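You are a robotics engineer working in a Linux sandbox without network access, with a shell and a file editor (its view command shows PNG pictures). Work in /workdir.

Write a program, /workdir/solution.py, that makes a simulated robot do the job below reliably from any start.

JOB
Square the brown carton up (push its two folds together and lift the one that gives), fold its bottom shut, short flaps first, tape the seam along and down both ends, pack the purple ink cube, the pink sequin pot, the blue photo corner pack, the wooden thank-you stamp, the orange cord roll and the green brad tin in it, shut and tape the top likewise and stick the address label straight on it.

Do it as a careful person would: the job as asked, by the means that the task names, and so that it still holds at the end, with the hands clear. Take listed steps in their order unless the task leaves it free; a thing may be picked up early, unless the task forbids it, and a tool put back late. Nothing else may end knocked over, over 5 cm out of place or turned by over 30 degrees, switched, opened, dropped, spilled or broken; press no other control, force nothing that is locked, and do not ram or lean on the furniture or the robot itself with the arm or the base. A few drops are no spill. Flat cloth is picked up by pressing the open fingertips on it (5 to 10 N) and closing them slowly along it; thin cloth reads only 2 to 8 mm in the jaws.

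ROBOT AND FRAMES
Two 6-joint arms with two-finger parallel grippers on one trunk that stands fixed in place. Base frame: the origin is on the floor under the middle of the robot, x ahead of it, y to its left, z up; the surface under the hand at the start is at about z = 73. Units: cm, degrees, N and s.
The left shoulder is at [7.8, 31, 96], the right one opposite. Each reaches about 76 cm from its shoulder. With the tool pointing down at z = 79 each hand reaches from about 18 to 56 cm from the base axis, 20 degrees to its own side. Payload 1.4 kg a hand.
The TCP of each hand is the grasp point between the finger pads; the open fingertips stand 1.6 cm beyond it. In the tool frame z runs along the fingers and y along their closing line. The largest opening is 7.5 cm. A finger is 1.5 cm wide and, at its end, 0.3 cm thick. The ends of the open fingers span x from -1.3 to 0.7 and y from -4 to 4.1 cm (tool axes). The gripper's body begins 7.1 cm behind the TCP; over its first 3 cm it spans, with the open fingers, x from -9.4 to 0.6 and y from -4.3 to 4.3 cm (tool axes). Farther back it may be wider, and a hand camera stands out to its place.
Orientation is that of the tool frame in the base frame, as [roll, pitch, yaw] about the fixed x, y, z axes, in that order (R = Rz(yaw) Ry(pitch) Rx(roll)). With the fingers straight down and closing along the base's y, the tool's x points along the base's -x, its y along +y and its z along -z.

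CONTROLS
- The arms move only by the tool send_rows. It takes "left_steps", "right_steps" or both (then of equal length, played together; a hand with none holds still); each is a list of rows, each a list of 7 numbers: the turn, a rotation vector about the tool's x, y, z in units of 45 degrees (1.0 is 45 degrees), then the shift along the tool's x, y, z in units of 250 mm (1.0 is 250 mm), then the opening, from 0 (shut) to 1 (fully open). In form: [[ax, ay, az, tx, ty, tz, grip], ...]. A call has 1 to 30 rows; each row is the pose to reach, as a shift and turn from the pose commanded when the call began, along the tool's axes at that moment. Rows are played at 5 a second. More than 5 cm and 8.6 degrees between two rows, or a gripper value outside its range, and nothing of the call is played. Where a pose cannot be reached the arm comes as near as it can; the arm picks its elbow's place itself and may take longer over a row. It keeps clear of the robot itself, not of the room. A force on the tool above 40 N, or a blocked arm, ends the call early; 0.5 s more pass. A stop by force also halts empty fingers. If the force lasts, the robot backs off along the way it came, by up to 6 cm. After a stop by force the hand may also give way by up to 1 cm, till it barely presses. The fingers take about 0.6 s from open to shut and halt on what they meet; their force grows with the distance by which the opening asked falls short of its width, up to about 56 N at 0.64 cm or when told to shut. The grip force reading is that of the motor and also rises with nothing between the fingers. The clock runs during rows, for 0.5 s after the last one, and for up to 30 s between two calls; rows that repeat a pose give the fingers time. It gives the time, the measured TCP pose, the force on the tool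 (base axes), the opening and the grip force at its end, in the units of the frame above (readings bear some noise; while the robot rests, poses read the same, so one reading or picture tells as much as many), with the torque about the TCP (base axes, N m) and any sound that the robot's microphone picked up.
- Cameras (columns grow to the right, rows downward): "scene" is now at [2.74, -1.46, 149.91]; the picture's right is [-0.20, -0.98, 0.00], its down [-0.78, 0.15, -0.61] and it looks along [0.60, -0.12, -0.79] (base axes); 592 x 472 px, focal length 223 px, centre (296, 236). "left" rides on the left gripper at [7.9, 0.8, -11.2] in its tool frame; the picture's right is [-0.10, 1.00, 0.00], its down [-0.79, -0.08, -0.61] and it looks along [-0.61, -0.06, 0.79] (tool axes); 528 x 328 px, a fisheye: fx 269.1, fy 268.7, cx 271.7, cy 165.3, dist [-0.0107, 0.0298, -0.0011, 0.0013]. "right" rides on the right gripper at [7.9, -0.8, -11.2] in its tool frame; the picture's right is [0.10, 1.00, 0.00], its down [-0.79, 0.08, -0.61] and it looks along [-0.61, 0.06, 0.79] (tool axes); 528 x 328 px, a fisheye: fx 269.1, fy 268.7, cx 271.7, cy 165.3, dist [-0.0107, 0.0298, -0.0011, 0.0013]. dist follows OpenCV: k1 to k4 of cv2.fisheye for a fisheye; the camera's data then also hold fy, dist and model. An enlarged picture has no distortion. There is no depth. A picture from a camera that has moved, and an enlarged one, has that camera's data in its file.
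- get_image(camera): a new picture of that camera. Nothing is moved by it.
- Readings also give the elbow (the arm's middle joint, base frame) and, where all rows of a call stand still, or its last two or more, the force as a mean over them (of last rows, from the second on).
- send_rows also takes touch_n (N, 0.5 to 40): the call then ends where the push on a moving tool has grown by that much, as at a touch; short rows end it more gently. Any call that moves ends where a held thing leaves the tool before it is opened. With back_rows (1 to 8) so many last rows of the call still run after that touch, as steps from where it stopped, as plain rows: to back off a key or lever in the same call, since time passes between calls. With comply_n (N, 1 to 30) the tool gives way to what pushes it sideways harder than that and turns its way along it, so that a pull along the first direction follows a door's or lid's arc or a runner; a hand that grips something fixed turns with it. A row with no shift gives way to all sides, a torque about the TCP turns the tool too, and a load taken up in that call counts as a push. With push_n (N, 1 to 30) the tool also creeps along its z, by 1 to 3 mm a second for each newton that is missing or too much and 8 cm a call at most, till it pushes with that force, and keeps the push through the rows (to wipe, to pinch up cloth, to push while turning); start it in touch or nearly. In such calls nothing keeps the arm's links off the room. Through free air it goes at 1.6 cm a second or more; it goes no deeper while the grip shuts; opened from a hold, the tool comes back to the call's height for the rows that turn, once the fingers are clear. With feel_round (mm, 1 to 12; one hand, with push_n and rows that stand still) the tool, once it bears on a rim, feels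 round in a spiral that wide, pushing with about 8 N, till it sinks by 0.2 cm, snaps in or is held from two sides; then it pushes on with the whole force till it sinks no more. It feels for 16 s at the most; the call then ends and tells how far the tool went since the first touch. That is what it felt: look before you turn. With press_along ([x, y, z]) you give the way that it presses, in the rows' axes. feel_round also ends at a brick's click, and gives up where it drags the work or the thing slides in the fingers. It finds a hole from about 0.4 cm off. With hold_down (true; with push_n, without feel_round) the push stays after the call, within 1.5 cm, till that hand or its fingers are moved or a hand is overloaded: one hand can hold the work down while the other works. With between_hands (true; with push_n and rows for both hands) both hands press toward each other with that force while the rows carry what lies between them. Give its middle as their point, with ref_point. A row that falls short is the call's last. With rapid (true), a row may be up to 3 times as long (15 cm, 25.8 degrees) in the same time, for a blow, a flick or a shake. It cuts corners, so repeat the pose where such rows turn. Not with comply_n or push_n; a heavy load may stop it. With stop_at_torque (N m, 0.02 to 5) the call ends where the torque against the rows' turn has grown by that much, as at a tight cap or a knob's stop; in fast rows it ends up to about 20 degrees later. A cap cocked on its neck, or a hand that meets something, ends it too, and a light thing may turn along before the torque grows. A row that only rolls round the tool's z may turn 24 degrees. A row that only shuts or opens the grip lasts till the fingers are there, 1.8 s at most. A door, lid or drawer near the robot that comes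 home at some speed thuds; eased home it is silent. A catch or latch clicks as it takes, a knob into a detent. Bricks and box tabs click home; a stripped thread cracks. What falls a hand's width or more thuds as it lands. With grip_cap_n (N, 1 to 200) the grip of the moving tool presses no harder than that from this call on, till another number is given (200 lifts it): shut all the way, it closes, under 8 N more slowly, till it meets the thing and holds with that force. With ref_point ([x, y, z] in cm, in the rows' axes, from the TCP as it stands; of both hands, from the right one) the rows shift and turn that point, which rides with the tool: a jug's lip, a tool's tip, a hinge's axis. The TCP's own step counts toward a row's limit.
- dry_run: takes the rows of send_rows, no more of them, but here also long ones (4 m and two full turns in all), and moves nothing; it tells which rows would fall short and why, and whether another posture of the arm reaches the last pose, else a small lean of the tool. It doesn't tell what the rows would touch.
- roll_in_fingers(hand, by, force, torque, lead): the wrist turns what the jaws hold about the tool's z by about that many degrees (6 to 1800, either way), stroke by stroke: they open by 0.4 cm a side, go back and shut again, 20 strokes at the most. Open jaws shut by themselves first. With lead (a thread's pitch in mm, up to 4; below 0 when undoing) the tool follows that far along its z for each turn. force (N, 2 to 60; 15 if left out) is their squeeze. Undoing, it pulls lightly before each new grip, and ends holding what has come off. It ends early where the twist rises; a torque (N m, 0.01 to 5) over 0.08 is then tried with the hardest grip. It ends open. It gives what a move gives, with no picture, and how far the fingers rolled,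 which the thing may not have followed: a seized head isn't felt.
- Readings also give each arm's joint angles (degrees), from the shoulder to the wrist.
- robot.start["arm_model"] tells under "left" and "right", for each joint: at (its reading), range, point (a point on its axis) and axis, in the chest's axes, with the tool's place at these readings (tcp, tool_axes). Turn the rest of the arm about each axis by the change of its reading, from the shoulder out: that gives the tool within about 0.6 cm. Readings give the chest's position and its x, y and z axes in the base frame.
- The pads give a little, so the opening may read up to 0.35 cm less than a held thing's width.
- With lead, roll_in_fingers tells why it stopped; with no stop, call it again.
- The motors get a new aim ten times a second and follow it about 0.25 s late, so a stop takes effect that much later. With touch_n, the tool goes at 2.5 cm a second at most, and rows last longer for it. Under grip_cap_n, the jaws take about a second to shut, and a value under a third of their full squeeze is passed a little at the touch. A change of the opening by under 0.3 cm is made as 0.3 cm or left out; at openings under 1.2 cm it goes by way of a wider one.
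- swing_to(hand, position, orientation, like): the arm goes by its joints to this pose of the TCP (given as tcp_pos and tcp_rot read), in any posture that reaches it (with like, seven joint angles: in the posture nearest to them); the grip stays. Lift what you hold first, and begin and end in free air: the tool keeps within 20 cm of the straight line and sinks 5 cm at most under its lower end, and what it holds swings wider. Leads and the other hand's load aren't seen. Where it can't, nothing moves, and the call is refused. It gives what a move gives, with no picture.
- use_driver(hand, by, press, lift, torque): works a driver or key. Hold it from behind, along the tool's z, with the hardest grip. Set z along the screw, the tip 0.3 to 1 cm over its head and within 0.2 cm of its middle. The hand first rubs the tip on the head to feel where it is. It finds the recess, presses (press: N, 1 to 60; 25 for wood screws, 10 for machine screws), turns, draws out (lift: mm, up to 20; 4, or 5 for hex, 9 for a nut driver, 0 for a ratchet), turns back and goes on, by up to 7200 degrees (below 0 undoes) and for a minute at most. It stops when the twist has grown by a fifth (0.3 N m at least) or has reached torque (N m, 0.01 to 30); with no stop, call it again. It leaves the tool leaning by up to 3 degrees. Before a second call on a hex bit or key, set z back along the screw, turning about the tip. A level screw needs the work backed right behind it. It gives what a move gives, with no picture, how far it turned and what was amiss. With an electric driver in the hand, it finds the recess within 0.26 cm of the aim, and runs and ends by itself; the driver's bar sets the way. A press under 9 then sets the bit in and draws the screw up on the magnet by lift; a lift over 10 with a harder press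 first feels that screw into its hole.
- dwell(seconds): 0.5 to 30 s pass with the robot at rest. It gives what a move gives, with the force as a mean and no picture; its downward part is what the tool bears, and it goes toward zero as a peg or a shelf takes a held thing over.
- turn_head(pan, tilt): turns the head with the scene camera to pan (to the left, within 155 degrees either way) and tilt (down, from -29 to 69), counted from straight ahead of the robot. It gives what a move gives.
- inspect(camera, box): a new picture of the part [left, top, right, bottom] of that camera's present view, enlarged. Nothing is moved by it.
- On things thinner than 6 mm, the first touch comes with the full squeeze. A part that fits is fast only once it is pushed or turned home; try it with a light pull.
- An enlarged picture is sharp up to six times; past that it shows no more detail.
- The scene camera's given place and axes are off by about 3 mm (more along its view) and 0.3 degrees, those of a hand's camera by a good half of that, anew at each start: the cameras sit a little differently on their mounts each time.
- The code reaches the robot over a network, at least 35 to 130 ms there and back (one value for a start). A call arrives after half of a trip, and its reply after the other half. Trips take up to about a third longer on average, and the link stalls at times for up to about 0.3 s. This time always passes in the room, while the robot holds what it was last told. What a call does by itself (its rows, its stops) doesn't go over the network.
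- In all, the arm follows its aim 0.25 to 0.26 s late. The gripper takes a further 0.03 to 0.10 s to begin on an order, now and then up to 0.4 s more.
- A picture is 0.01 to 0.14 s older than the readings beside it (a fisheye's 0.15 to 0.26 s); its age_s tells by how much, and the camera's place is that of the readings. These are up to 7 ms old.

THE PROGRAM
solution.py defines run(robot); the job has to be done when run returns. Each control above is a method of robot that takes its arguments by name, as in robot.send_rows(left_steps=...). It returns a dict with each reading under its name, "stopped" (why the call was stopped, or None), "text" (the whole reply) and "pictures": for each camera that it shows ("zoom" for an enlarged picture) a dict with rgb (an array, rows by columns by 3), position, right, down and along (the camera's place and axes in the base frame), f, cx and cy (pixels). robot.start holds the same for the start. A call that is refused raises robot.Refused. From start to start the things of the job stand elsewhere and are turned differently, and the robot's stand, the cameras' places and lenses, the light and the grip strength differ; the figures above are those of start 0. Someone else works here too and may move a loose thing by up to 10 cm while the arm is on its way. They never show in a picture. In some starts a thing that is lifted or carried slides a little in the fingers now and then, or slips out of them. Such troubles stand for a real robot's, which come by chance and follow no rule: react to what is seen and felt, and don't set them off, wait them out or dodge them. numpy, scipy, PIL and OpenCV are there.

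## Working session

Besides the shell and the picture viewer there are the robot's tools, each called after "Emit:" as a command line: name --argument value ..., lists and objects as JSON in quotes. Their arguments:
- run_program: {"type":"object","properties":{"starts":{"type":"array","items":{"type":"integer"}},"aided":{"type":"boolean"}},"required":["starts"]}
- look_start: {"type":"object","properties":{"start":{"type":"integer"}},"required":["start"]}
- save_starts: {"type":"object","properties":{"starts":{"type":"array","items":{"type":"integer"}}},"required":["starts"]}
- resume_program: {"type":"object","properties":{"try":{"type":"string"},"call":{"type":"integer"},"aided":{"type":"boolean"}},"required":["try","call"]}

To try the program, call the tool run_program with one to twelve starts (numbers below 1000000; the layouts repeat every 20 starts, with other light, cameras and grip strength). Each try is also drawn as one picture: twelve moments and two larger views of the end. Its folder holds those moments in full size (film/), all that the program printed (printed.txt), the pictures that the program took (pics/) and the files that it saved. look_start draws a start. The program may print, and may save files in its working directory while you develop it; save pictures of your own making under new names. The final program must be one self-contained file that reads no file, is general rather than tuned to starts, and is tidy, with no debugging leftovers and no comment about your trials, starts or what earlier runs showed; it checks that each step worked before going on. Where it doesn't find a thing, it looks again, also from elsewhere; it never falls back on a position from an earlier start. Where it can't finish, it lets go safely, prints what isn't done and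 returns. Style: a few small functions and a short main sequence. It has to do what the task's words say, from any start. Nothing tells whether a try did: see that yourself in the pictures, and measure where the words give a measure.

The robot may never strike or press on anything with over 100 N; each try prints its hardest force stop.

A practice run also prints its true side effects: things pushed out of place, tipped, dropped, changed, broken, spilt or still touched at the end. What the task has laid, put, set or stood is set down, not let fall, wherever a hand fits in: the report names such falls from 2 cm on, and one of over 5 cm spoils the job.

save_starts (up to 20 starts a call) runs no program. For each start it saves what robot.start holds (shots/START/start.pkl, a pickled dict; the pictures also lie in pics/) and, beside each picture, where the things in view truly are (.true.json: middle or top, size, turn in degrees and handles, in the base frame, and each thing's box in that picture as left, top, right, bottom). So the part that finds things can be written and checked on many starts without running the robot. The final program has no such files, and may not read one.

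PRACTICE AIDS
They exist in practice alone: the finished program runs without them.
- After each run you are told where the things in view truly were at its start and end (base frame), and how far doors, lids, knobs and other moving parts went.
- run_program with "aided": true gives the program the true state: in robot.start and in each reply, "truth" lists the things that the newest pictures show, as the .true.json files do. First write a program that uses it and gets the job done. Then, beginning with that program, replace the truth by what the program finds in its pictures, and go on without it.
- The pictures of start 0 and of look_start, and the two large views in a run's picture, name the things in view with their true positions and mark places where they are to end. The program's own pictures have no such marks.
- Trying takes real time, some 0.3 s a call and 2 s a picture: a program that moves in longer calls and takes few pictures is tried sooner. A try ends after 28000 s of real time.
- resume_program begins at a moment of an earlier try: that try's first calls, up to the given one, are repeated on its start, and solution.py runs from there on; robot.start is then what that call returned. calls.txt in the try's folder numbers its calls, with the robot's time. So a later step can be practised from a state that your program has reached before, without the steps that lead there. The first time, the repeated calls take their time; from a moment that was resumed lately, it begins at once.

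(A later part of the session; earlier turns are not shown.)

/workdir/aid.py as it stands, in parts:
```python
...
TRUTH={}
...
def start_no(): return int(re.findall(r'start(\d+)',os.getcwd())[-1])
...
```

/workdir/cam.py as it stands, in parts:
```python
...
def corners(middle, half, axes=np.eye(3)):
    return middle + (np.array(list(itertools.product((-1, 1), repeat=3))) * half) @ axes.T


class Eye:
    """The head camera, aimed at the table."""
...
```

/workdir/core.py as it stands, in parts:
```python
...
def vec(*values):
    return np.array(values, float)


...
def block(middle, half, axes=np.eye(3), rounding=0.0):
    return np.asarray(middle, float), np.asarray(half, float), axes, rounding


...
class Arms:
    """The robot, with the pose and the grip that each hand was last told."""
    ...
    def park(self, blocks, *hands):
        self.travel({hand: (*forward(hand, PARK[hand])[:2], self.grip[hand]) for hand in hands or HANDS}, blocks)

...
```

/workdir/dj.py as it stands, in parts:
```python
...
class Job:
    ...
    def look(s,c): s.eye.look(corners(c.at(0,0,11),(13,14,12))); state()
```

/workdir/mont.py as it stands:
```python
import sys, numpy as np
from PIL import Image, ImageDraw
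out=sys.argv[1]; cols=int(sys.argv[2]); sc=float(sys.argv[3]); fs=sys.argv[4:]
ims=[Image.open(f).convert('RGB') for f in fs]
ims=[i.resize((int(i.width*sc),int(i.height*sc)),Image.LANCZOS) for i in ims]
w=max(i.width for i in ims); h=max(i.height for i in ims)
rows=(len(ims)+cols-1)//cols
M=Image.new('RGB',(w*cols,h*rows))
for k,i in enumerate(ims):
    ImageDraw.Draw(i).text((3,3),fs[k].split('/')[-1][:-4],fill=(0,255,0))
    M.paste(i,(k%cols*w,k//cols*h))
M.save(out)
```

```bash
cd /workdir; cat cam.py see.py aid.py dj.py tdev.py t1.py mk.sh last.sh; cat runs/070_start1/printed.txt | cut -c1-220 | tail -120
```

```text
from core import *


# ---------------------------------------------------------------- cameras

def project(picture, points):
    """Pixels (column, row) of points in the base frame, in a picture without distortion."""
    d = points - picture["position"]
    across = np.stack([d @ picture["right"], d @ picture["down"]], -1)
    return vec(picture["cx"], picture["cy"]) + picture["f"] * across / (d @ picture["along"])[..., None]


def at_height(picture, pixels, z):
    """The points at height z that these pixels show."""
    across = (pixels - vec(picture["cx"], picture["cy"])) / picture["f"]
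    rays = across @ np.array([picture["right"], picture["down"]]) + picture["along"]
    return picture["position"] + rays * (z - picture["position"][2]) / rays[..., 2:]


def corners(middle, half, axes=np.eye(3)):
    return middle + (np.array(list(itertools.product((-1, 1), repeat=3))) * half) @ axes.T


class Eye:
    """The head camera, aimed at the table."""

    def __init__(self, arms):
        self.arms = arms
        arms.call("turn_head", pan=-15, tilt=55)
        self.whole = arms.call("get_image", camera="scene")["pictures"]["scene"]

    def look(self, points):
        """An enlarged picture that holds these points."""
        size = vec(*self.whole["rgb"].shape[1::-1])
        pixels = project(self.whole, points)
        low, high = pixels.min(0), pixels.max(0)
        half = size * np.clip(((high - low) / size).max(), 1 / 6, 1) / 2
        middle = np.clip((low + high) / 2, half, size - half)
        box = np.concatenate([middle - half, middle + half]).round().astype(int).tolist()
        return self.arms.call("inspect", camera="scene", box=box)["pictures"]["zoom"]
from cam import *


# ---------------------------------------------------------------- finding things

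def shades(picture):
    """Images of log brightness, warmth (red over blue) and greenness."""
    red, green, blue = np.log(cv2.GaussianBlur(picture["rgb"].astype(np.float32), (0, 0), .8) + 4).transpose(2, 0, 1)
    return green, red - blue, green - (red + blue) / 2


def sample(image, pixels):
    return ndimage.map_coordinates(image, np.moveaxis(pixels[..., ::-1], -1, 0), order=1, mode="nearest")


def search(score, guess, spread, first=4000, rounds=12):
    """The parameters near guess with the best score(parameters, coarseness), and that score."""
    random = np.random.default_rng(0)
    tried = guess + random.uniform(-1, 1, (first, len(guess))) * spread
    for coarseness in np.geomspace(1, .15, rounds):
        scores = score(tried, coarseness)
        best = tried[np.argsort(-scores)[:20]]
        width = np.minimum(best.std(0), np.asarray(spread) * .2) + np.asarray(spread) * .01 * coarseness
        others = best[random.integers(0, 20, 300) * random.integers(0, 2, 300)]
        tried = np.concatenate([best, others + random.normal(size=others.shape) * width * random.random((300, 1)) * 2])
    return best[0], score(best[:1], .5)[0]


def find_rectangle(picture, image, z, half, guess, spread, sides=(0, 1, 2, 3), band=1.6, first=12000):
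    """(x, y, yaw) of a level rectangle that is higher in the image than its surroundings by 1, and how well it fits."""
    outward = np.repeat(vec(-X, Y, X, -Y)[list(sides)], 12, 0)
    outline = (outward + np.cross(Z, outward) * np.tile(np.linspace(-.9, .9, 12), len(sides))[:, None]) * (*half, 0)

    def score(poses, coarseness):
        places = np.column_stack([poses[:, :2], np.full(len(poses), z)])[:, None]
        inner, outer = (sample(image, project(picture, places + (outline + s * band * coarseness * outward)
                                              @ rot(Z, -poses[:, 2]))) for s in (-1, 1))
        return np.tanh(inner - outer).mean(1)

    return search(score, guess, spread, first)


def blobs(mask, least):
    """The pixels (column, row) of each connected part of the mask, the largest first."""
    labels, count = ndimage.label(ndimage.binary_opening(mask))
    sizes = np.bincount(labels.ravel(), minlength=2)[1:]
    return [np.argwhere(labels == i + 1)[:, ::-1].astype(float) for i in np.argsort(-sizes) if sizes[i] >= least]


def find_gun(picture):
    """Origin and axes of the tape gun on the table, from its teal hub and handle."""
    _, warmth, greenness = shades(picture)
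    scale = picture["f"] / np.linalg.norm(at_height(picture, vec(296, 236), TABLE) - picture["position"])
    parts = blobs((warmth < -.55) & (greenness > .12), 6 * scale ** 2)
    for handle, hub in itertools.permutations(parts[:5], 2):
        outlines = [cv2.convexHull(at_height(picture, part, z)[:, :2].astype(np.float32))
                    for part, z in ((handle, TABLE + 3.0), (hub, TABLE + 5.4))]
        (middle, size, _), (centre, width, _) = (cv2.minAreaRect(outline) for outline in outlines)
        span = vec(*centre, 0) - vec(*middle, 0)
        if max(size) > 12 and 5 < min(width) <= max(width) < 9 and 11 < np.linalg.norm(span) < 15:
            axes = rot(Z, heading(span) - 11.4)
            return vec(*centre, TABLE) - axes @ vec(3.7, .85, 0), axes
    raise Failed("the tape gun is not in view")


def find_label(picture, guess, spread):
    """Middle and axes of the label on its feeder; x runs along the label, away from its free end."""
    (x, y, yaw), fit = find_rectangle(picture, shades(picture)[0] / .6, TABLE + 7.5, (5.7, 3.8), guess, spread, band=.9)
    if fit < .55:
        raise Failed("the label is not in view")
    return vec(x, y, TABLE + 7.5), rot(Z, yaw)


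class Room:
    """The table and the things round the carton."""

    def __init__(self, picture):
        light, warmth, _ = shades(picture)
        grid = np.stack(np.meshgrid(np.arange(15, 60, .25), np.arange(-70, 30), [TABLE], indexing="ij"), -1)[:, :, 0]
        profile = np.median(sample(light, project(picture, grid)), 1)
        self.edge = 16.3 + np.argmax(profile[4:] - profile[:-4]) / 4
        usual = np.percentile(sample(warmth, project(picture, grid[grid[:, 0, 0] > self.edge])), 40)
        self.gun = find_gun(picture)
        self.label = find_label(picture, vec(self.edge + 28, 12, 0), (14, 18, 35))
        (x, y, yaw), _ = find_rectangle(picture, -light / .6, TABLE + .8, (7.9, 11.6), vec(self.edge + 13, 16, 0), (12, 18, 35))
        self.tray = block((x, y, TABLE), (7.9, 11.6, 1), rot(Z, yaw))
        coolness = np.maximum(usual + .03 - warmth, 0) / .12
        (x, y, yaw), _ = find_rectangle(picture, coolness, TABLE, (2, 21), vec(self.edge + 42, -18, 0), (12, 22, 30), (0, 0, 0, 1, 3), 1.2)
        self.card = block(vec(x, y, TABLE + 14) + rot(Z, yaw) @ vec(5, 0, 0), (5, 23, 15), rot(Z, yaw) @ rot(Y, 8))
        self.flat = find_rectangle(picture, warmth / .15, TABLE + .9, (12.6, 18.4), vec(self.edge + 18, -24, 0), (14, 18, 45))
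        self.packed = False

    def blocks(self):
        """What the arms have to keep clear of, but for the carton."""
        (label, along), (tray, half, across, _) = self.label, self.tray
        things = [block((self.edge + 50, 0, TABLE - 10), (51, 100, 10)), *BODY,
                  block((80, 66, 100), (50, 20, 50)), self.card,
                  block(label + along @ vec(2.6, 0, -3.8), (5.9, 6, 3.8), along), block(label, (5.7, 3.8, .1), along),
                  self.tray, block(tray, (6.1, 10, 1 if self.packed else 3.4), across)]
        if self.gun:
            origin, axes = self.gun
            things += [block(origin + axes @ vec(3.7, .85, 2.7), (5, 2.1, 2.8), axes @ rot(Z, a)) for a in (0, 45, 90, 135)]
            things += [block(origin + axes @ vec(-8.9, -1.7, 2.9), (6.5, 1.2, 1.7), axes),
                       block(origin + axes @ vec(12, -2.5, 2.8), (4.5, 1.5, 2.8), axes @ rot(Z, -55))]
        return things
from core import *
import os, re, json, pickle
np.set_printoptions(precision=2, suppress=True, linewidth=170)
CALLS=[0]
def note(*a):
    print(f'[{CALLS[0]}]', *[(np.round(x,1) if isinstance(x,(float,np.ndarray)) else x) for x in a])
def check_rows(rows):
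    for h,r in rows.items():
        q,m=inverse(h,np.array([x[0] for x in r]),np.array([x[1] for x in r]))
        if m[1:].min()<.4: note('REACH',h,m.argmin(),len(m),r[m.argmin()][0],q[m.argmin()].round())
_call=Arms.call
TRUTH={}
AIMS={}; LAST={}
def _c(self,name,**k):
    r=_call(self,name,**k); CALLS[0]+=1
    if r.get('stopped') or 'out of reach' in r.get('text',''): AIMS[CALLS[0]]=({h:self.pose(h) for h in HANDS},dict(self.grip))
    else: AIMS[CALLS[0]]=(dict(self.aim),dict(self.grip))
    pickle.dump(AIMS,open('aims.pkl','wb'))
    if r.get('truth'): TRUTH.update({t['name']:t for t in r['truth']}); TRUTH['_now']={t['name']:t for t in r['truth']}
    return r
Arms.call=_c
def start_no(): return int(re.findall(r'start(\d+)',os.getcwd())[-1])
def state(tag=''):
    s=[]
    for k,t in TRUTH.get('_now',{}).items():
        if 'carton' in k:
            n=''.join(w[0] for w in k.split()[2:]) or 'C'
            if n=='i': pass
            elif 'now' in t:
                if abs(t['now'])>1.5 and n not in('bw','rw','lw'): s.append(f"{n}={t['now']:.0f}")
            else: s.append(f"C{t['centre']} yaw{t['yaw']:.0f} tilt{t['tilt']}")
    note(tag,' '.join(s),'w',wall_angle())
def show(arms,tag,*hands,at=np.zeros(3)):
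    for h in hands or HANDS:
        p,R=arms.pose(h); pc,Rc=arms.aim[h]
        note(tag,h[0],arms.point(h,at),'err',p-pc,'rerr',Rotation.from_matrix(R@Rc.T).as_rotvec(degrees=True),'F',arms.force(h),'o',arms.opening(h))
def true_carton(turns,carton_class):
    T=TRUTH['_now']; t=T['brown carton']; yaw=wrap(t['yaw']+90,180); C=rot(Z,yaw)
    o=np.array(t['centre'])+C@rot(Y,90*turns)@[0,0,7.65]
    return carton_class(o[0],o[1],yaw,turns,wall_angle())
def wall_angle():
    T=TRUTH['_now']
    for k in ('left','right'):
        if f'brown carton {k} wall' in T: return T[f'brown carton {k} wall']['now']
    return 180-T['brown carton back wall']['now'] if 'brown carton back wall' in T else 90.0
def extra(r):
    return [l for l in r['text'].split('\n') if not re.match(r'(time_s|left|right|chest|head pan|truth|stops so|\s*$|\s*[\[{])',l)]
from tape import *
class Job:
    def __init__(s,robot,run=None,resume=False):
        s.arms=Arms(robot)
        if resume:
            d=pickle.load(open(f'/workdir/rooms/{start_no()}.pkl','rb')); s.room=Room.__new__(Room); s.room.__dict__.update(d['room'])
            s.eye=Eye.__new__(Eye); s.eye.arms=s.arms; s.eye.whole=d['whole']
            TRUTH['_now']={t['name']:t for t in robot.start.get('truth') or []}
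            s.arms.grip={h:(0. if s.arms.opening(h)<3 else min(1,s.arms.opening(h)/7.5)) for h in HANDS}
            CALLS[0]=resume
            f=f'/workdir/runs/{run}/aims.pkl'
            if os.path.exists(f):
                AIMS.update({k:v for k,v in pickle.load(open(f,'rb')).items() if k<=resume})
                s.arms.aim,s.arms.grip=map(dict,AIMS[resume])
            else: print('NO AIMS')
            return
        s.arms.park([block((50,0,63),(100,100,20))]); s.eye=Eye(s.arms)
        s.room=Room(s.eye.look(corners(vec(48,-15,73),(32,55,0))))
        pickle.dump(dict(room=s.room.__dict__,whole=s.eye.whole),open(f'/workdir/rooms/{start_no()}.pkl','wb'))
    def find_carton(s,turns): return true_carton(turns,Carton)
    def look(s,c): s.eye.look(corners(c.at(0,0,11),(13,14,12))); state()
from dj import *
class Taper:
    def __init__(s,job,c,off):
        s.job,s.c,s.off=job,c,np.array(off,float); s.top=c.rim+.27
    def go(s,y,z,g,n=None,F=0,pic=False,x=0):
        arms,c=s.job.arms,s.c; at=in_hand(ROLLER)
        p,R=gun_pose(c,y,s.top+z,g); p=p+x*c.axes@X
        arms.play({'right':[(p+s.off,R)]},1)
        e=p+R@at-arms.point('right',at); f=arms.force('right')+4.2*Z
        if n is not None:
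            n=c.axes@unit(vec(*n)); e=e-n*(e@n)+n*np.clip((f@n-F)/(6 if abs(n[2])<.5 else 12),-.6,.6)
        s.off=s.off+np.clip(.8*e,-.8,.8)
        note(y,z,g,'at',c.axes.T@(arms.point('right',at)-c.at(0,0,s.top)),'F',f,'off',s.off,extra(arms.reading) or '',end='') if 0 else None
        note(y,z,g,'at',c.axes.T@(arms.point('right',at)-c.at(0,0,s.top)),'F',f,'off',s.off,*extra(arms.reading),brief())
        if pic: s.job.eye.look(corners(c.at(0,y,s.top+z),(6,9,5)))
def brief():
    T=TRUTH['_now']; t=T.get('brown carton',{})
    return f"C{t.get('centre')} {t.get('yaw')} {t.get('tilt')} "+' '.join(f"{k.split()[2][0]}{t['now']:.0f}" for k,t in T.items() if 'flap' in k and k.split()[2] in('front','back') and t['now']>5)
from tdev import *
def run(robot):
    job=Job(robot,'050_start1',44); arms=job.arms
    c=job.find_carton(0); note(c.foot,c.yaw)
    stand_up(job,c,Carton(43,-25,-12,1)); job.look(c)
    c=job.find_carton(1); note(c.foot,c.yaw)
    fold_short_flaps(job,c); job.look(c)
    c=job.find_carton(1); fold_long_flaps(job,c)
    c=job.find_carton(1); hold_seam(job,c); note(brief())
    take_gun(job,c.shut()+arm_blocks('left',[arms.pose('left')]))
    c=job.find_carton(1); note(c.foot,c.yaw)
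    tape_seam(job,c)
#!/bin/bash
cat core.py aid.py cam.py see.py box.py job.py tape.py dj.py tdev.py "$@" | grep -v '^from \(base\|dev\|col\|core\|aid\|cam\|see\|job\|box\|tape\|tdev\|dj\) import' > /workdir/solution.py; cd /workdir; python3 -c "import solution"
#!/bin/bash
# last.sh run cols scale : montage of the zoom pictures taken after the resume point
d=$(ls -d /workdir/runs/$1_*|head -1); n=${4:-4}
python3 /workdir/mont.py /tmp/m.png $2 $3 $(ls $d/pics/*.png | tail -$n)
[44] [ 39.5 -19.7  73. ] -10.0
[44] easiest left (40, 36, 5) margin -79.0 gap 1.6
[48]  C[39.6, -19.7, 73.2] yaw-100 tilt0 w 91.3
[49] 0.8
[49]  C[39.2, -19.4, 73.8] yaw-100 tilt6 bbf=-19 w 90.9
[50] [-0.9  0.1 -0.7]
[50]  C[34.9, -19.2, 78.7] yaw-99 tilt28 bbf=-12 w 88.5
[51] [-2.9  3.  -2.4]
[51]  C[30.1, -20.8, 85.3] yaw-101 tilt68 bbf=-9 w 88.4
[52] [ 3.1 -3.2  1.8]
[52]  C[30.3, -20.6, 85.0] yaw-101 tilt70 bbf=-7 w 84.9
[52] REACH left 9 10 [ 51.5 -20.3  95.7] [ 41.  70.  14.  63.  50. -51.]
[53] STOPPED ["left hand out of reach, approached as far as the arm can: row 2 (row 2: the arm can't take that pose from this posture; short by 0.6 cm and 1.0 degrees)"]
[53] [-0.8  1.9 -1.3]
[53]  C[30.9, -20.4, 85.1] yaw-101 tilt72 bbf=-6 w 83.5
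[53] REACH left 13 14 [ 51.  -20.2 101.7] [ 41.  65.  14.  69.  50. -50.]
[54] STOPPED ["left hand out of reach, approached as far as the arm can: row 1 (row 1: the arm can't take that pose from this posture; short by 1.2 cm and 1.0 degrees)"]
[54]  C[31.6, -20.5, 85.2] yaw-101 tilt76 bbf=-6 w 83.6
[54] REACH left 0 31 [ 43.5 -18.5 100.3] [ 46.  60.  19.  59.  56. -48.]
[56]  C[34.1, -20.9, 85.6] yaw-96 tilt90 w 83.6
[56] [ 41.7 -21.7  73. ] -6.0
[56] easiest left (12,) margin 10.0 gap 1.2
[56] easiest right (4,) margin 12.0 gap 2.1
[65] REACH left 1 2 [ 42.1 -13.9  97. ] [ 50.  58.  23.  69.  78. -40.]
[66] REACH left 1 2 [ 41.9 -14.6  96.6] [ 51.  62.  15.  72.  78. -39.]
[67] REACH left 1 2 [ 41.8 -15.3  96. ] [ 51.  64.  14.  72.  79. -39.]
[68] REACH left 1 2 [ 41.9 -16.1  95.4] [ 52.  65.  14.  71.  79. -38.]
[69] STOPPED ["left hand out of reach, approached as far as the arm can: row 1 (row 1: the arm can't take that pose from this posture; short by 1.0 cm and 0.0 degrees)"]
[69] REACH left 3 4 [ 41.8 -16.9  94. ] [ 52.  67.  14.  69.  79. -38.]
[70] STOPPED ["left hand out of reach, approached as far as the arm can: row 3 (row 3: the arm can't take that pose from this posture; short by 1.0 cm and 1.0 degrees)"]
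[70] REACH left 0 3 [ 41.8 -15.8  94.8] [ 52.  65.  14.  71.  80. -38.]
[72] 90 [ 2.1 -2.4 -0.6] [0.1 0.1 6.2] [0.2 0.3 0.3] [-0.2 -1.1 -0.5]
[72]  C[34.0, -21.3, 85.6] yaw-95 tilt90 lbf=106 rbf=92 bbf=-6 w 87.6
[79] 140 [-0.9 -4.9  9.6] [0.2 2.  2.4] [ 0.2  3.8 -1.3] [-0.  -1.4 -0.3]
[79]  C[34.1, -21.2, 85.8] yaw-95 tilt90 lbf=144 rbf=144 w 87.6
[81] REACH left 2 3 [ 42.4 -12.2 101.5] [ 48.  58.  14.  79.  77. -41.]
[82] STOPPED ["left hand out of reach, approached as far as the arm can: row 2 (row 2: the arm can't take that pose from this posture; short by 1.8 cm and 0.0 degrees)"]
[82]  C[34.1, -21.3, 85.6] yaw-95 tilt90 lbf=87 rbf=88 bbf=-6 w 87.5
[83]  C[34.1, -21.3, 85.6] yaw-95 tilt90 lbf=87 rbf=88 bbf=-6 w 87.5
[83] REACH left 0 25 [ 42.3 -13.3  99.4] [ 48.  59.  16.  74.  75. -40.]
[100] 90 [ 0.9  0.1 11.1] [-1.5 -0.7  7.2] [ 0.8  0.8 -2.1] [-1.1  0.1 -1.2]
[100]  C[34.2, -20.6, 85.6] yaw-100 tilt90 rbf=90 lbf=90 fbf=90 bbf=90 w 88.8
[101] easiest left (0, 50) margin 17.0 gap 2.9
[106] press 0 [-0. -0.  0.] [ 0.2 -0.6  0.7] [ 2.3 -2.8  4.7] C[34.2, -20.6, 85.6] -100.0 90 b90 f90
[107] press 6.0 [-0.4  1.1 -1.7] [ 0.4 -0.6  0.3] [ 0.9 -0.8 10.9] C[34.2, -20.6, 85.6] -100.0 90 b90 f90
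[108] press 8.9 [-0.6  1.7 -2.5] [ 0.4 -0.5  0.2] [ 1.5 -1.2 12.6] C[34.1, -20.6, 85.6] -100.0 90 b90 f90
[109] press 10.5 [-0.8  2.  -3. ] [ 0.4 -0.6  0.1] [ 1.2 -1.4 16.4] C[34.1, -20.6, 85.6] -100.0 90 b90 f90
[111] C[34.0, -20.6, 85.6] -100.0 90 b90 f90
[112] easiest right (20,) margin 5.0 gap 15.0
[116] gun 2.2
[118] [ 41.5 -21.9  73. ] -10.0
[121] -15 -5.5 [-0.1 -0.1 -0. ] mis [0. 0. 0.] F [ 2. -1.  3.] C[34.0, -20.6, 85.6] -100
[122] -15 -5.5 [-0. -0. -0.] mis [0. 0. 0.] F [ 1. -1.  0.] C[34.0, -20.6, 85.6] -100
[123] -12.6 -5.5 [0.1 0.4 0.2] mis [-0.   0.3  0. ] F [-1. -1.  1.] C[34.0, -20.6, 85.6] -100
[124] -12.6 -5.5 [-0.   0.4 -0.1] mis [-0.   0.6  0. ] F [ 0. -4.  2.] C[34.0, -20.6, 85.6] -100
[125] -12.6 -5.5 [-0.3  1.5  0. ] mis [-0.   0.6  0. ] F [-1. -6. -1.] C[34.1, -19.4, 85.6] -100
[126] -12.6 -4.5 [-0.5  1.5 -0.2] mis [0.1 1.1 0. ] F [-2. -4. -2.] C[34.1, -19.4, 85.6] -100
[127] -12.6 -3.5 [-0.1  1.1 -0. ] mis [0.1 1.6 0. ] F [-2. -6. -2.] C[34.1, -19.4, 85.6] -100
[128] -12.6 -2.5 [-0.1  1.3  0. ] mis [0.2 2.1 0. ] F [-1. -5. -2.] C[34.3, -18.7, 85.6] -100
[129] -12.6 -1.5 [-0.   1.3  0.1] mis [0.2 2.1 0. ] F [-1. -5. -2.] C[34.4, -18.2, 85.6] -100
[130] -12.6 -0.5 [-0.   1.3  0.1] mis [0.2 2.1 0. ] F [-2. -6. -2.] C[34.4, -18.2, 85.6] -100
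[131] -12.6 0.5 [-0.1  1.3  0. ] mis [0.2 2.1 0. ] F [-2. -3. -2.] C[34.4, -18.2, 85.6] -100
[132] -12.6 1.5 [-0.1  1.3  0. ] mis [0.2 2.1 0. ] F [-3. -5. -2.] C[34.4, -18.2, 85.6] -100
[133] -12.6 2.5 [0.5 2.5 1. ] mis [0.2 2.1 0. ] F [ 1. -4.  4.] C[34.5, -18.2, 85.6] -100
[134] -10.2 3.2 [0.8 0.2 0.2] mis [0.2 1.5 0. ] F [-1. -0. -1.] C[34.5, -18.2, 85.6] -100
[135] -10.2 3.2 [ 0.6 -0.1  0.1] mis [0.2 1.5 0. ] F [ 1. -0.  2.] C[34.5, -18.2, 85.6] -100
[136] -10.2 1.2 [-1.4 -0.9 -1.6] mis [0.2 1.5 0. ] F [-2. -1. -1.] C[34.5, -18.2, 85.6] -100
[137] -10.2 1.2 [-3.7 -1.2 -3.5] mis [0.2 1.5 0. ] F [0. 0. 0.] C[34.5, -18.2, 85.6] -100
[138] -8.8 1.2 [-3.9 -1.9 -3.9] mis [0.2 1.5 0. ] F [ 0. -3.  1.] C[34.5, -18.2, 85.6] -100
[139] -7.4 1.2 [-3.9 -3.2 -4.1] mis [0.2 1.5 0. ] F [ 0. -4.  1.] C[34.5, -18.2, 85.6] -100
[140] -6.0 1.2 [-3.9 -4.4 -4.3] mis [0.2 1.5 0. ] F [ 0. -4.  0.] C[34.5, -18.2, 85.6] -100
[141] -4.6 1.2 [-4.1 -5.6 -4.7] mis [0.2 1.5 0. ] F [-2. -4.  0.] C[34.4, -18.2, 85.6] -100
[142] -3.2 1.2 [-4.7 -5.8 -4.9] mis [0.2 1.5 0. ] F [-3. -5. -0.] C[34.5, -16.8, 85.6] -102
[143] -1.8 1.2 [-4.7 -6.9 -5.1] mis [0.2 1.5 0. ] F [-1. -5.  0.] C[34.5, -16.8, 85.6] -102
[144] easiest left (-3, -10, 13, 105) margin 23.0 gap 1.4
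[144] TIGHT way left -3.2 0
[145] STOPPED ['left hand out of reach, approached as far as the arm can: row 27 (row 27: the arm would meet the other arm; short by 0.4 cm and 0.0 degrees)']
Traceback (most recent call last):
  File "solution.py", line 1017, in run
    tape_seam(job,c)
    ~~~~~~~~~^^^^^^^
  File "solution.py", line 959, in tape_seam
    steady(job, carton)
    ~~~~~~^^^^^^^^^^^^^
  File "solution.py", line 932, in steady
    press_top(job, carton, (-5.3, y), axes, 0, 15, blocks + arm_blocks("right", [job.arms.pose("right")]))
    ~~~~~~~~~^^^^^^^^^^^^^^^^^^^^^^^^^^^^^^^^^^^^^^^^^^^^^^^^^^^^^^^^^^^^^^^^^^^^^^^^^^^^^^^^^^^^^^^^^^^^^
  File "solution.py", line 879, in press_top
    arms.travel({"left": (p + 3 * Z, axes, grip)}, blocks)
    ~~~~~~~~~~~^^^^^^^^^^^^^^^^^^^^^^^^^^^^^^^^^^^^^^^^^^^
  File "solution.py", line 264, in travel
    raise Failed("an arm met something on its way")
<run_path>.Failed: an arm met something on its way
```

```bash
cd /workdir; ls runs/070_start1 runs/070_start1/film runs/070_start1/pics | head -80; tail -32 runs/070_start1/calls.txt | cut -c1-200; ls shots; cat h3.py
```

```text
runs/070_start1:
aims.pkl
calls.txt
film
film.png
pics
printed.txt
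solution.py

runs/070_start1/film:
00_0s.png
01_13s.png
02_31s.png
03_44s.png
04_80s.png
05_98s.png
06_119s.png
07_132s.png
08_178s.png
09_203s.png
10_238s.png
11_258s.png

runs/070_start1/pics:
055_zoom.json
055_zoom.png
060_zoom.json
060_zoom.png
071_zoom.json
071_zoom.png
102_zoom.json
102_zoom.png
135_zoom.json
135_zoom.png
115 211.6 s send_rows
116 213.2 s send_rows
117 214.5 s send_rows
118 215.9 s send_rows
119 223.3 s send_rows
120 225.1 s send_rows
121 226.1 s send_rows
122 226.9 s send_rows
123 228.3 s send_rows
124 229.2 s send_rows
125 230.2 s send_rows
126 230.9 s send_rows
127 231.9 s send_rows
128 232.9 s send_rows
129 233.8 s send_rows
130 234.6 s send_rows
131 235.4 s send_rows
132 236.1 s send_rows
133 237.0 s send_rows
134 238.1 s send_rows
135 238.9 s send_rows
136 240.2 s send_rows
137 241.4 s send_rows
138 242.4 s send_rows
139 243.3 s send_rows
140 244.3 s send_rows
141 245.3 s send_rows
142 246.2 s send_rows
143 247.2 s send_rows
144 249.6 s send_rows
145 256.8 s send_rows
146 258.0 s send_rows
0
1
10
11
12
13
14
15
16
17
18
19
2
3
4
5
6
7
8
9
from aid import *
from tape import *
out=pickle.load(open('runs/069_start1/probe.pkl','rb'))
rows=[]
for L,G,t in out:
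    B,r=balls('left',inverse('left',*L)[0],0); C,s=balls('right',inverse('right',*G)[0],.3)
    d=np.linalg.norm(B[:,None]-C,axis=-1)-r[:,None]-s; i,j=np.unravel_index(d.argmin(),d.shape)
    bad=re.findall(r'row 4: the arm would meet ([^;]*); short by ([\d.]*)',t)
    other=not bad and 'short by' in t
    rows.append((round(d.min(),1),int(i),int(j),round(clearance(B,r,BODY[3:]),1),bad[:1],other))
rows=[r for r in rows if not r[5]]
print(len(rows),sum(bool(r[4]) for r in rows))
for lo in range(-2,8): 
    x=[r for r in rows if lo<=r[0]<lo+1]; print(lo,len(x),sum(bool(r[4]) for r in x))
for r in sorted(rows):
    if r[4] and r[0]>0: print(*r[:5])
```

```bash
cd /workdir; python3 - <<'E'
import json,glob
for i in range(20):
    f=glob.glob(f'shots/{i}/**/*scene*.true.json',recursive=True)[0]
    T=json.load(open(f))
    T=T if isinstance(T,list) else T.get('things',T)
    d={t['name']:t for t in T}
    if i==0: 
        for t in T: print(t)
    s=''
    for k,t in d.items():
        if k in('brown carton',) or 'tray' in k or 'gun' in k or 'label' in k or 'feeder' in k:
            s+=f" {k.split()[-1]} {[round(x) for x in t.get('centre',[0,0])[:2]]} {round(t.get('yaw',0))};"
    print(i,s)
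E
```

```text
{'name': 'brown carton', 'centre': [55.8, -20.5, 73.2], 'size': [22.0, 10.1, 0.4], 'yaw': -85.0, 'tilt': 0, 'foot_top_z': [73.0, 73.3]}
{'name': 'purple ink cube', 'centre': [56.6, 5.8, 74.6], 'size': [3.4, 3.4, 2.4], 'yaw': 105.0, 'tilt': 0, 'foot_top_z': [73.4, 75.8], 'box': [246, 243, 257, 255]}
{'name': 'brown carton inside', 'top': [51.3, -20.8, 80.8], 'size': [20.8, 13.8], 'yaw': -85.0}
{'name': 'pink sequin pot', 'centre': [54.1, 13.0, 74.8], 'size': [4.0, 4.0, 2.8], 'yaw': 110.0, 'tilt': 0, 'foot_top_z': [73.4, 76.2], 'box': [228, 251, 239, 263]}
{'name': 'blue photo corner pack', 'centre': [51.7, 20.2, 74.7], 'size': [4.4, 3.4, 2.6], 'yaw': 106.0, 'tilt': 0, 'foot_top_z': [73.4, 76.0], 'box': [208, 258, 222, 273]}
{'name': 'wooden thank-you stamp', 'centre': [49.4, 3.4, 74.7], 'size': [4.6, 3.4, 2.6], 'yaw': 111.0, 'tilt': 0, 'foot_top_z': [73.4, 76.0], 'box': [252, 256, 267, 270]}
{'name': 'orange cord roll', 'centre': [46.9, 10.5, 74.9], 'size': [4.0, 3.9, 3.0], 'yaw': 107.0, 'tilt': 0, 'foot_top_z': [73.4, 76.4], 'box': [235, 265, 247, 278]}
{'name': 'green brad tin', 'centre': [44.5, 17.7, 74.5], 'size': [4.2, 4.2, 2.2], 'yaw': 112.0, 'tilt': 0, 'foot_top_z': [73.4, 75.6], 'box': [215, 275, 228, 288]}
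{'name': 'address label', 'centre': [68.8, 4.6, 80.5], 'size': [7.6, 11.4, 0.0], 'yaw': -105.0, 'tilt': 0, 'foot_top_z': [80.4, 80.6], 'box': [238, 207, 261, 228]}
{'name': 'brown carton left bottom flap', 'centre': [47.0, -17.7, 73.8], 'handles': [[44.3, -20.3, 73.9]], 'moves': 'turns', 'axis': [0.08, -1.0, 0.03], 'pivot': [50.8, -17.4, 73.8], 'now': 0.0, 'shut_open': [90.0, 0.0], 'box': [293, 248, 334, 273]}
{'name': 'brown carton front bottom flap', 'centre': [46.9, -21.2, 73.2], 'handles': [[43.7, -17.9, 73.2]], 'moves': 'turns', 'axis': [-0.08, 1.0, 0.0], 'pivot': [50.7, -20.9, 73.2], 'now': 0.0, 'shut_open': [90.0, 0.0], 'box': [294, 250, 350, 275]}
{'name': 'window handle', 'centre': [49.4, 47.9, 110.7], 'handles': [[49.4, 47.1, 106.8]], 'moves': 'turns', 'axis': [0.0, -1.0, 0.0], 'pivot': [49.4, 51.3, 114.8], 'now': 0.0, 'shut_open': [0.0, 90.0], 'box': [20, 198, 83, 238]}
{'name': 'brown carton left wall', 'centre': [55.5, -17.0, 73.8], 'moves': 'turns', 'axis': [-1.0, -0.08, 0.0], 'pivot': [56.1, -24.4, 73.9], 'now': 2.0, 'shut_open': [90.0, 0.0], 'box': [286, 235, 327, 258]}
{'name': 'brown carton back bottom flap', 'centre': [48.2, -36.1, 74.1], 'handles': [[45.5, -39.9, 74.1]], 'moves': 'turns', 'axis': [0.08, -1.0, 0.0], 'pivot': [52.0, -35.8, 74.1], 'now': 0.0, 'shut_open': [90.0, 0.0], 'box': [329, 237, 385, 264]}
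{'name': 'brown carton left top flap', 'centre': [64.0, -16.2, 73.8], 'handles': [[66.9, -16.0, 73.8]], 'moves': 'turns', 'axis': [-0.08, 1.0, -0.03], 'pivot': [60.2, -16.6, 73.8], 'now': 0.0, 'shut_open': [90.0, 0.0], 'box': [283, 224, 306, 239]}
{'name': 'brown carton back wall', 'centre': [57.1, -35.4, 74.1], 'moves': 'turns', 'axis': [-1.0, -0.08, 0.0], 'pivot': [58.0, -46.4, 73.9], 'now': 178.0, 'shut_open': [90.0, 0.0], 'box': [326, 220, 376, 249]}
0  carton [56, -20] -85; label [69, 5] -105;
1  carton [42, -13] -106; label [56, 11] -80; tray [38, 23] -98;
2  label [69, 6] -96; tray [49, 16] 72; feeder [72, 6] -96;
3  carton [40, -26] -75; label [57, 9] -103; tray [40, 9] 93;
4  label [61, 14] -110; tray [42, 14] -93;
5  carton [51, -17] -88; label [56, 12] -79;
6  carton [35, -14] -78; label [49, 13] -90; tray [33, 17] -90;
7  carton [49, -19] -110; label [58, 13] -80; tray [38, 17] 91; feeder [60, 14] -80;
8  label [61, 14] -90; tray [44, 16] -90;
9  label [59, 8] -95; tray [42, 13] -105;
10  carton [50, -16] -90; label [61, 9] -90; tray [44, 12] -90; feeder [64, 9] -90;
11  carton [39, -24] -88; label [54, 7] -91; tray [35, 16] -85;
12  carton [46, -16] -95; label [54, 13] -93; tray [40, 28] 94; feeder [57, 13] -93;
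13  carton [50, -12] -90; label [61, 14] -90;
14  carton [40, -20] -81; label [54, 6] -84; tray [36, 10] -105;
15  carton [45, -16] -60; label [64, 14] -96; tray [46, 21] 94;
16  carton [33, -10] -84; label [49, 19] -85; tray [26, 19] 89; feeder [52, 19] -85;
17  carton [35, -25] -107; label [46, 9] -98; tray [29, 10] 68; feeder [49, 9] -98;
18  carton [36, -12] -90; label [46, 14] -90; tray [27, 24] 87; feeder [49, 14] -90;
19  carton [54, -14] -104; label [69, 9] -103;
```

View /workdir/runs/070_start1/film.png

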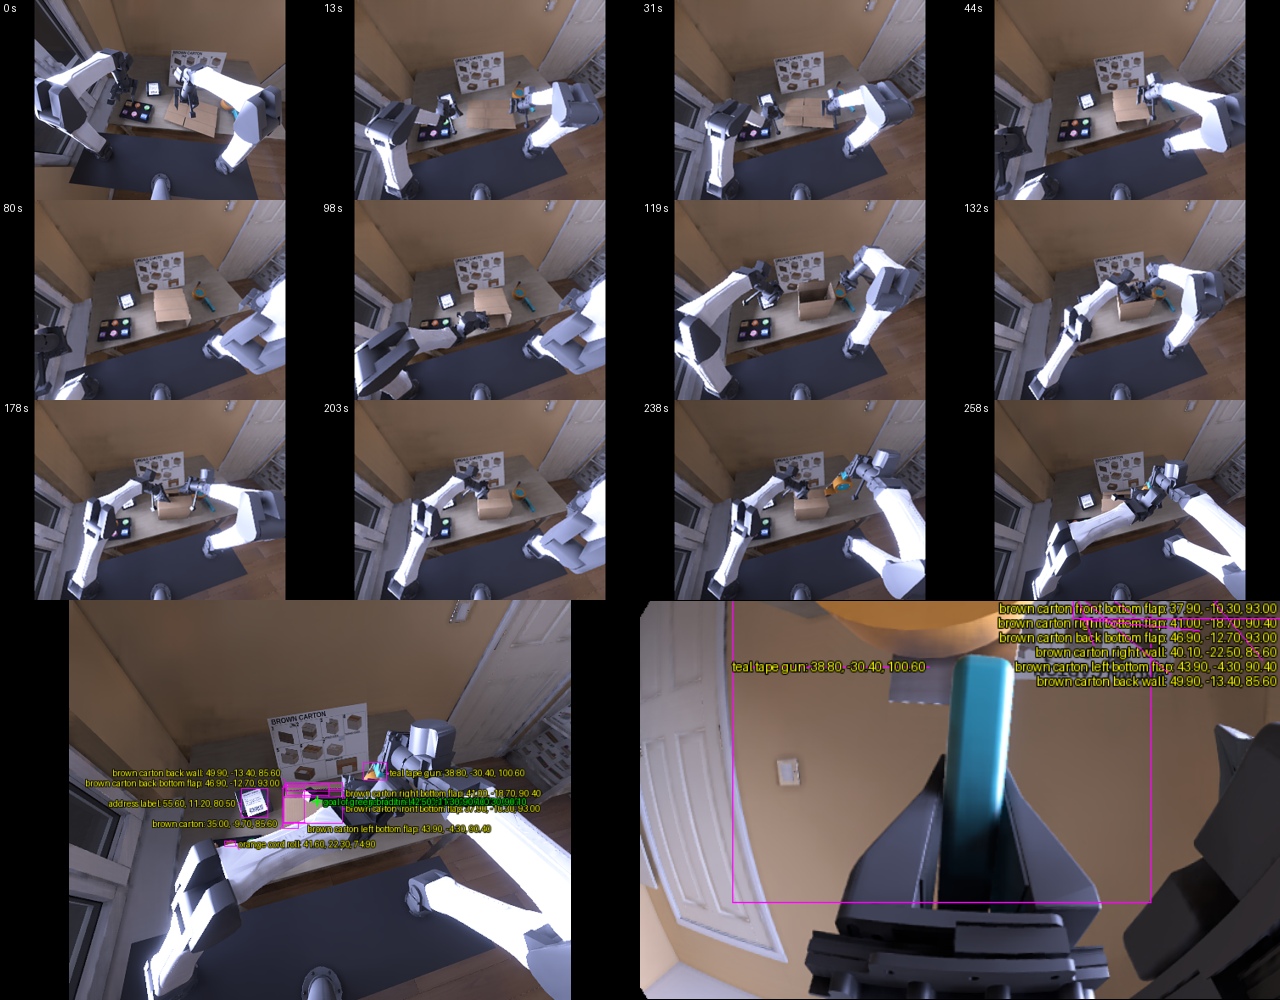

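```bash
cd /workdir
ls runs/06[0-9]_start1/pics | head -70; cat runs/070_start1/pics/135_zoom.json | head -c 600
```

```text
runs/060_start1/pics:
189_zoom.json
189_zoom.png
197_zoom.json
197_zoom.png
202_zoom.json
202_zoom.png
205_zoom.json
205_zoom.png
208_zoom.json
208_zoom.png

runs/061_start1/pics:
227_zoom.json
227_zoom.png

runs/062_start1/pics:
232_zoom.json
232_zoom.png

runs/063_start1/pics:
232_zoom.json
232_zoom.png
245_zoom.json
245_zoom.png

runs/064_start1/pics:
132_zoom.json
132_zoom.png
136_zoom.json
136_zoom.png
152_zoom.json
152_zoom.png

runs/065_start1/pics:
137_zoom.json
137_zoom.png

runs/067_start1/pics:
000_left.json
000_left.png
000_right.json
000_right.png
000_scene.json
000_scene.png
{"position": [2.34, -1.86, 149.56], "right": [-0.2588, -0.9659, 0.0], "down": [-0.791, 0.2119, -0.574], "along": [0.5544, -0.1485, -0.8189], "f": 873.6, "cx": -88.6, "cy": 227.3, "age_s": 0.033}
```

```bash
cd /workdir; python3 mont.py /tmp/m.png 3 0.8 runs/060_start1/pics/{189,197,208}_zoom.png runs/063_start1/pics/245_zoom.png runs/064_start1/pics/152_zoom.png runs/065_start1/pics/137_zoom.png
```

```text
(no output)
```

View /tmp/m.png

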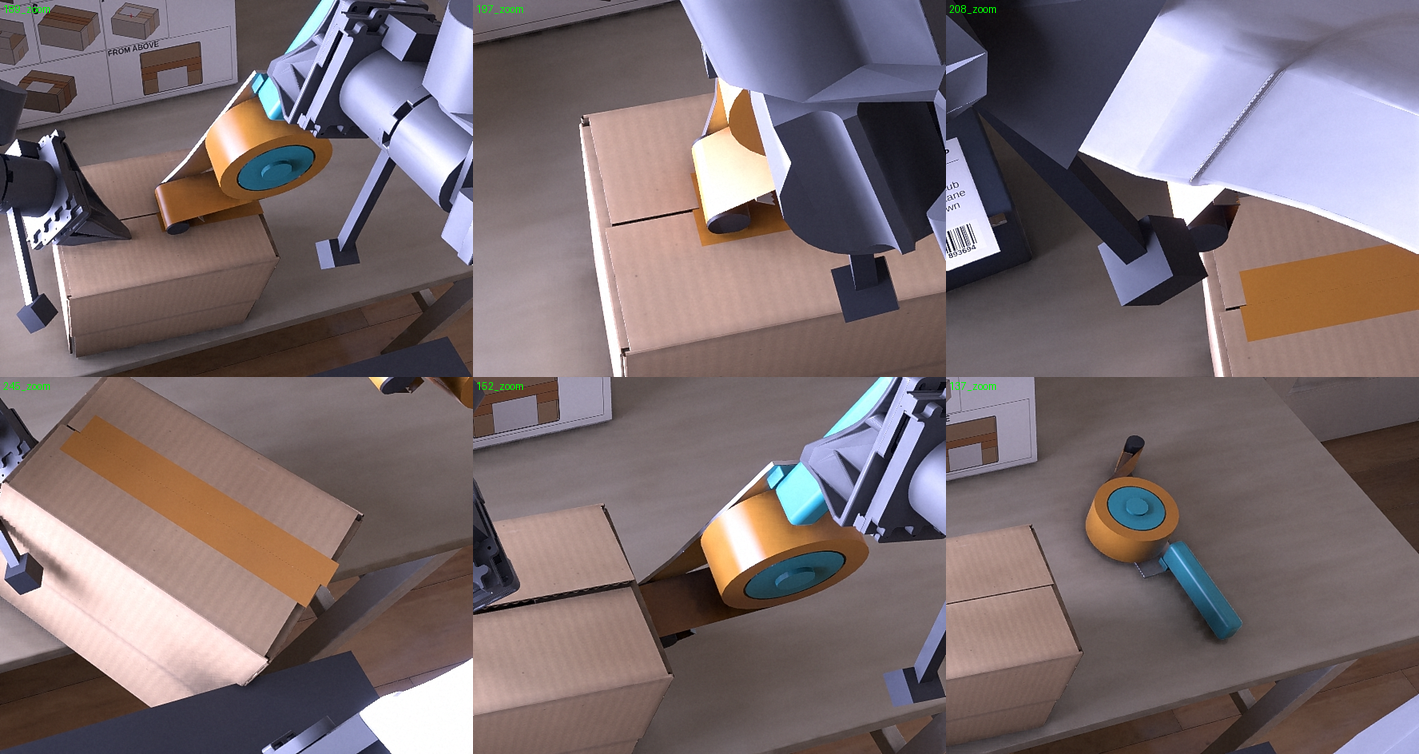

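```bash
cd /workdir; cat > s2.py <<'E'
from tdev import *
def run(robot):
    arms=Arms(robot)
    arms.park([block((50,0,63),(100,100,20))]); eye=Eye(arms)
    pic=eye.look(corners(vec(48,-15,73),(32,55,0)))
    pickle.dump(dict(pic=pic,whole=eye.whole,truth=dict(TRUTH)),open(f'/workdir/rooms/survey{start_no()}.pkl','wb'))
E
./mk.sh s2.py; cat v1.py
```

```text
from aid import *
from see import *
import glob,time,sys
ims=[]
for f in sorted(glob.glob('runs/028*/survey.pkl')):
    d=pickle.load(open(f,'rb')); T=d['truth']; p=d['pics']['table']; t0=time.time()
    r=Room(p); im=p['rgb'].copy()
    def draw(c,half,R):
        uv=project(p,c+np.array([[-1,-1,0],[1,-1,0],[1,1,0],[-1,1,0]])*(*half[:2],0)@R.T); cv2.polylines(im,[(uv*8).astype(np.int32)],True,(0,255,0),1,cv2.LINE_AA,3)
    draw(r.tray[0]+.8*Z,r.tray[1],r.tray[2]); draw(r.label[0],(5.7,3.8),r.label[1]); draw(r.card[0]*(1,1,0)+73*Z,r.card[1],rot(Z,heading(r.card[2][:,0]))); draw(vec(r.edge,-20,73),(0,50),np.eye(3)); draw(vec(*r.flat[0][:2],73.9),(12.6,18.4),rot(Z,r.flat[0][2]))
    ims.append(im[:340])
    t=T['brown carton inside']; c=np.array(t['top'])+rot(Z,t['yaw']+90)@vec(4.5,-7.5,0)
    g=find_gun(d['pics']['gun']); l=find_label(d['pics']['label'],vec(*r.label[0][:2],heading(r.label[1][:,0])),(2,2,8))
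    s=f"{f[5:15]} {time.time()-t0:.1f}s edge {r.edge} card {r.card[0][:2].round()} flat {r.flat[0]-vec(*c[:2],t['yaw']+90)} {r.flat[1]:.2f} label {(l[0]-T['address label']['centre'])[:2]} {heading(l[1][:,0])-T['address label']['yaw']-90:.1f} gun {g[0][:2]} {heading(g[1][:,0]):.1f} {heading(r.gun[1][:,0]):.1f}"
    if 'teal tape gun' in T: s+=f" {T['teal tape gun']['centre']} {T['teal tape gun']['yaw']}"
    print(s)
cv2.imwrite('pics/m.png',cv2.resize(np.vstack([np.hstack(ims[i:i+3]) for i in (0,3,6)])[...,::-1],None,fx=.7,fy=.7,interpolation=cv2.INTER_AREA))
```

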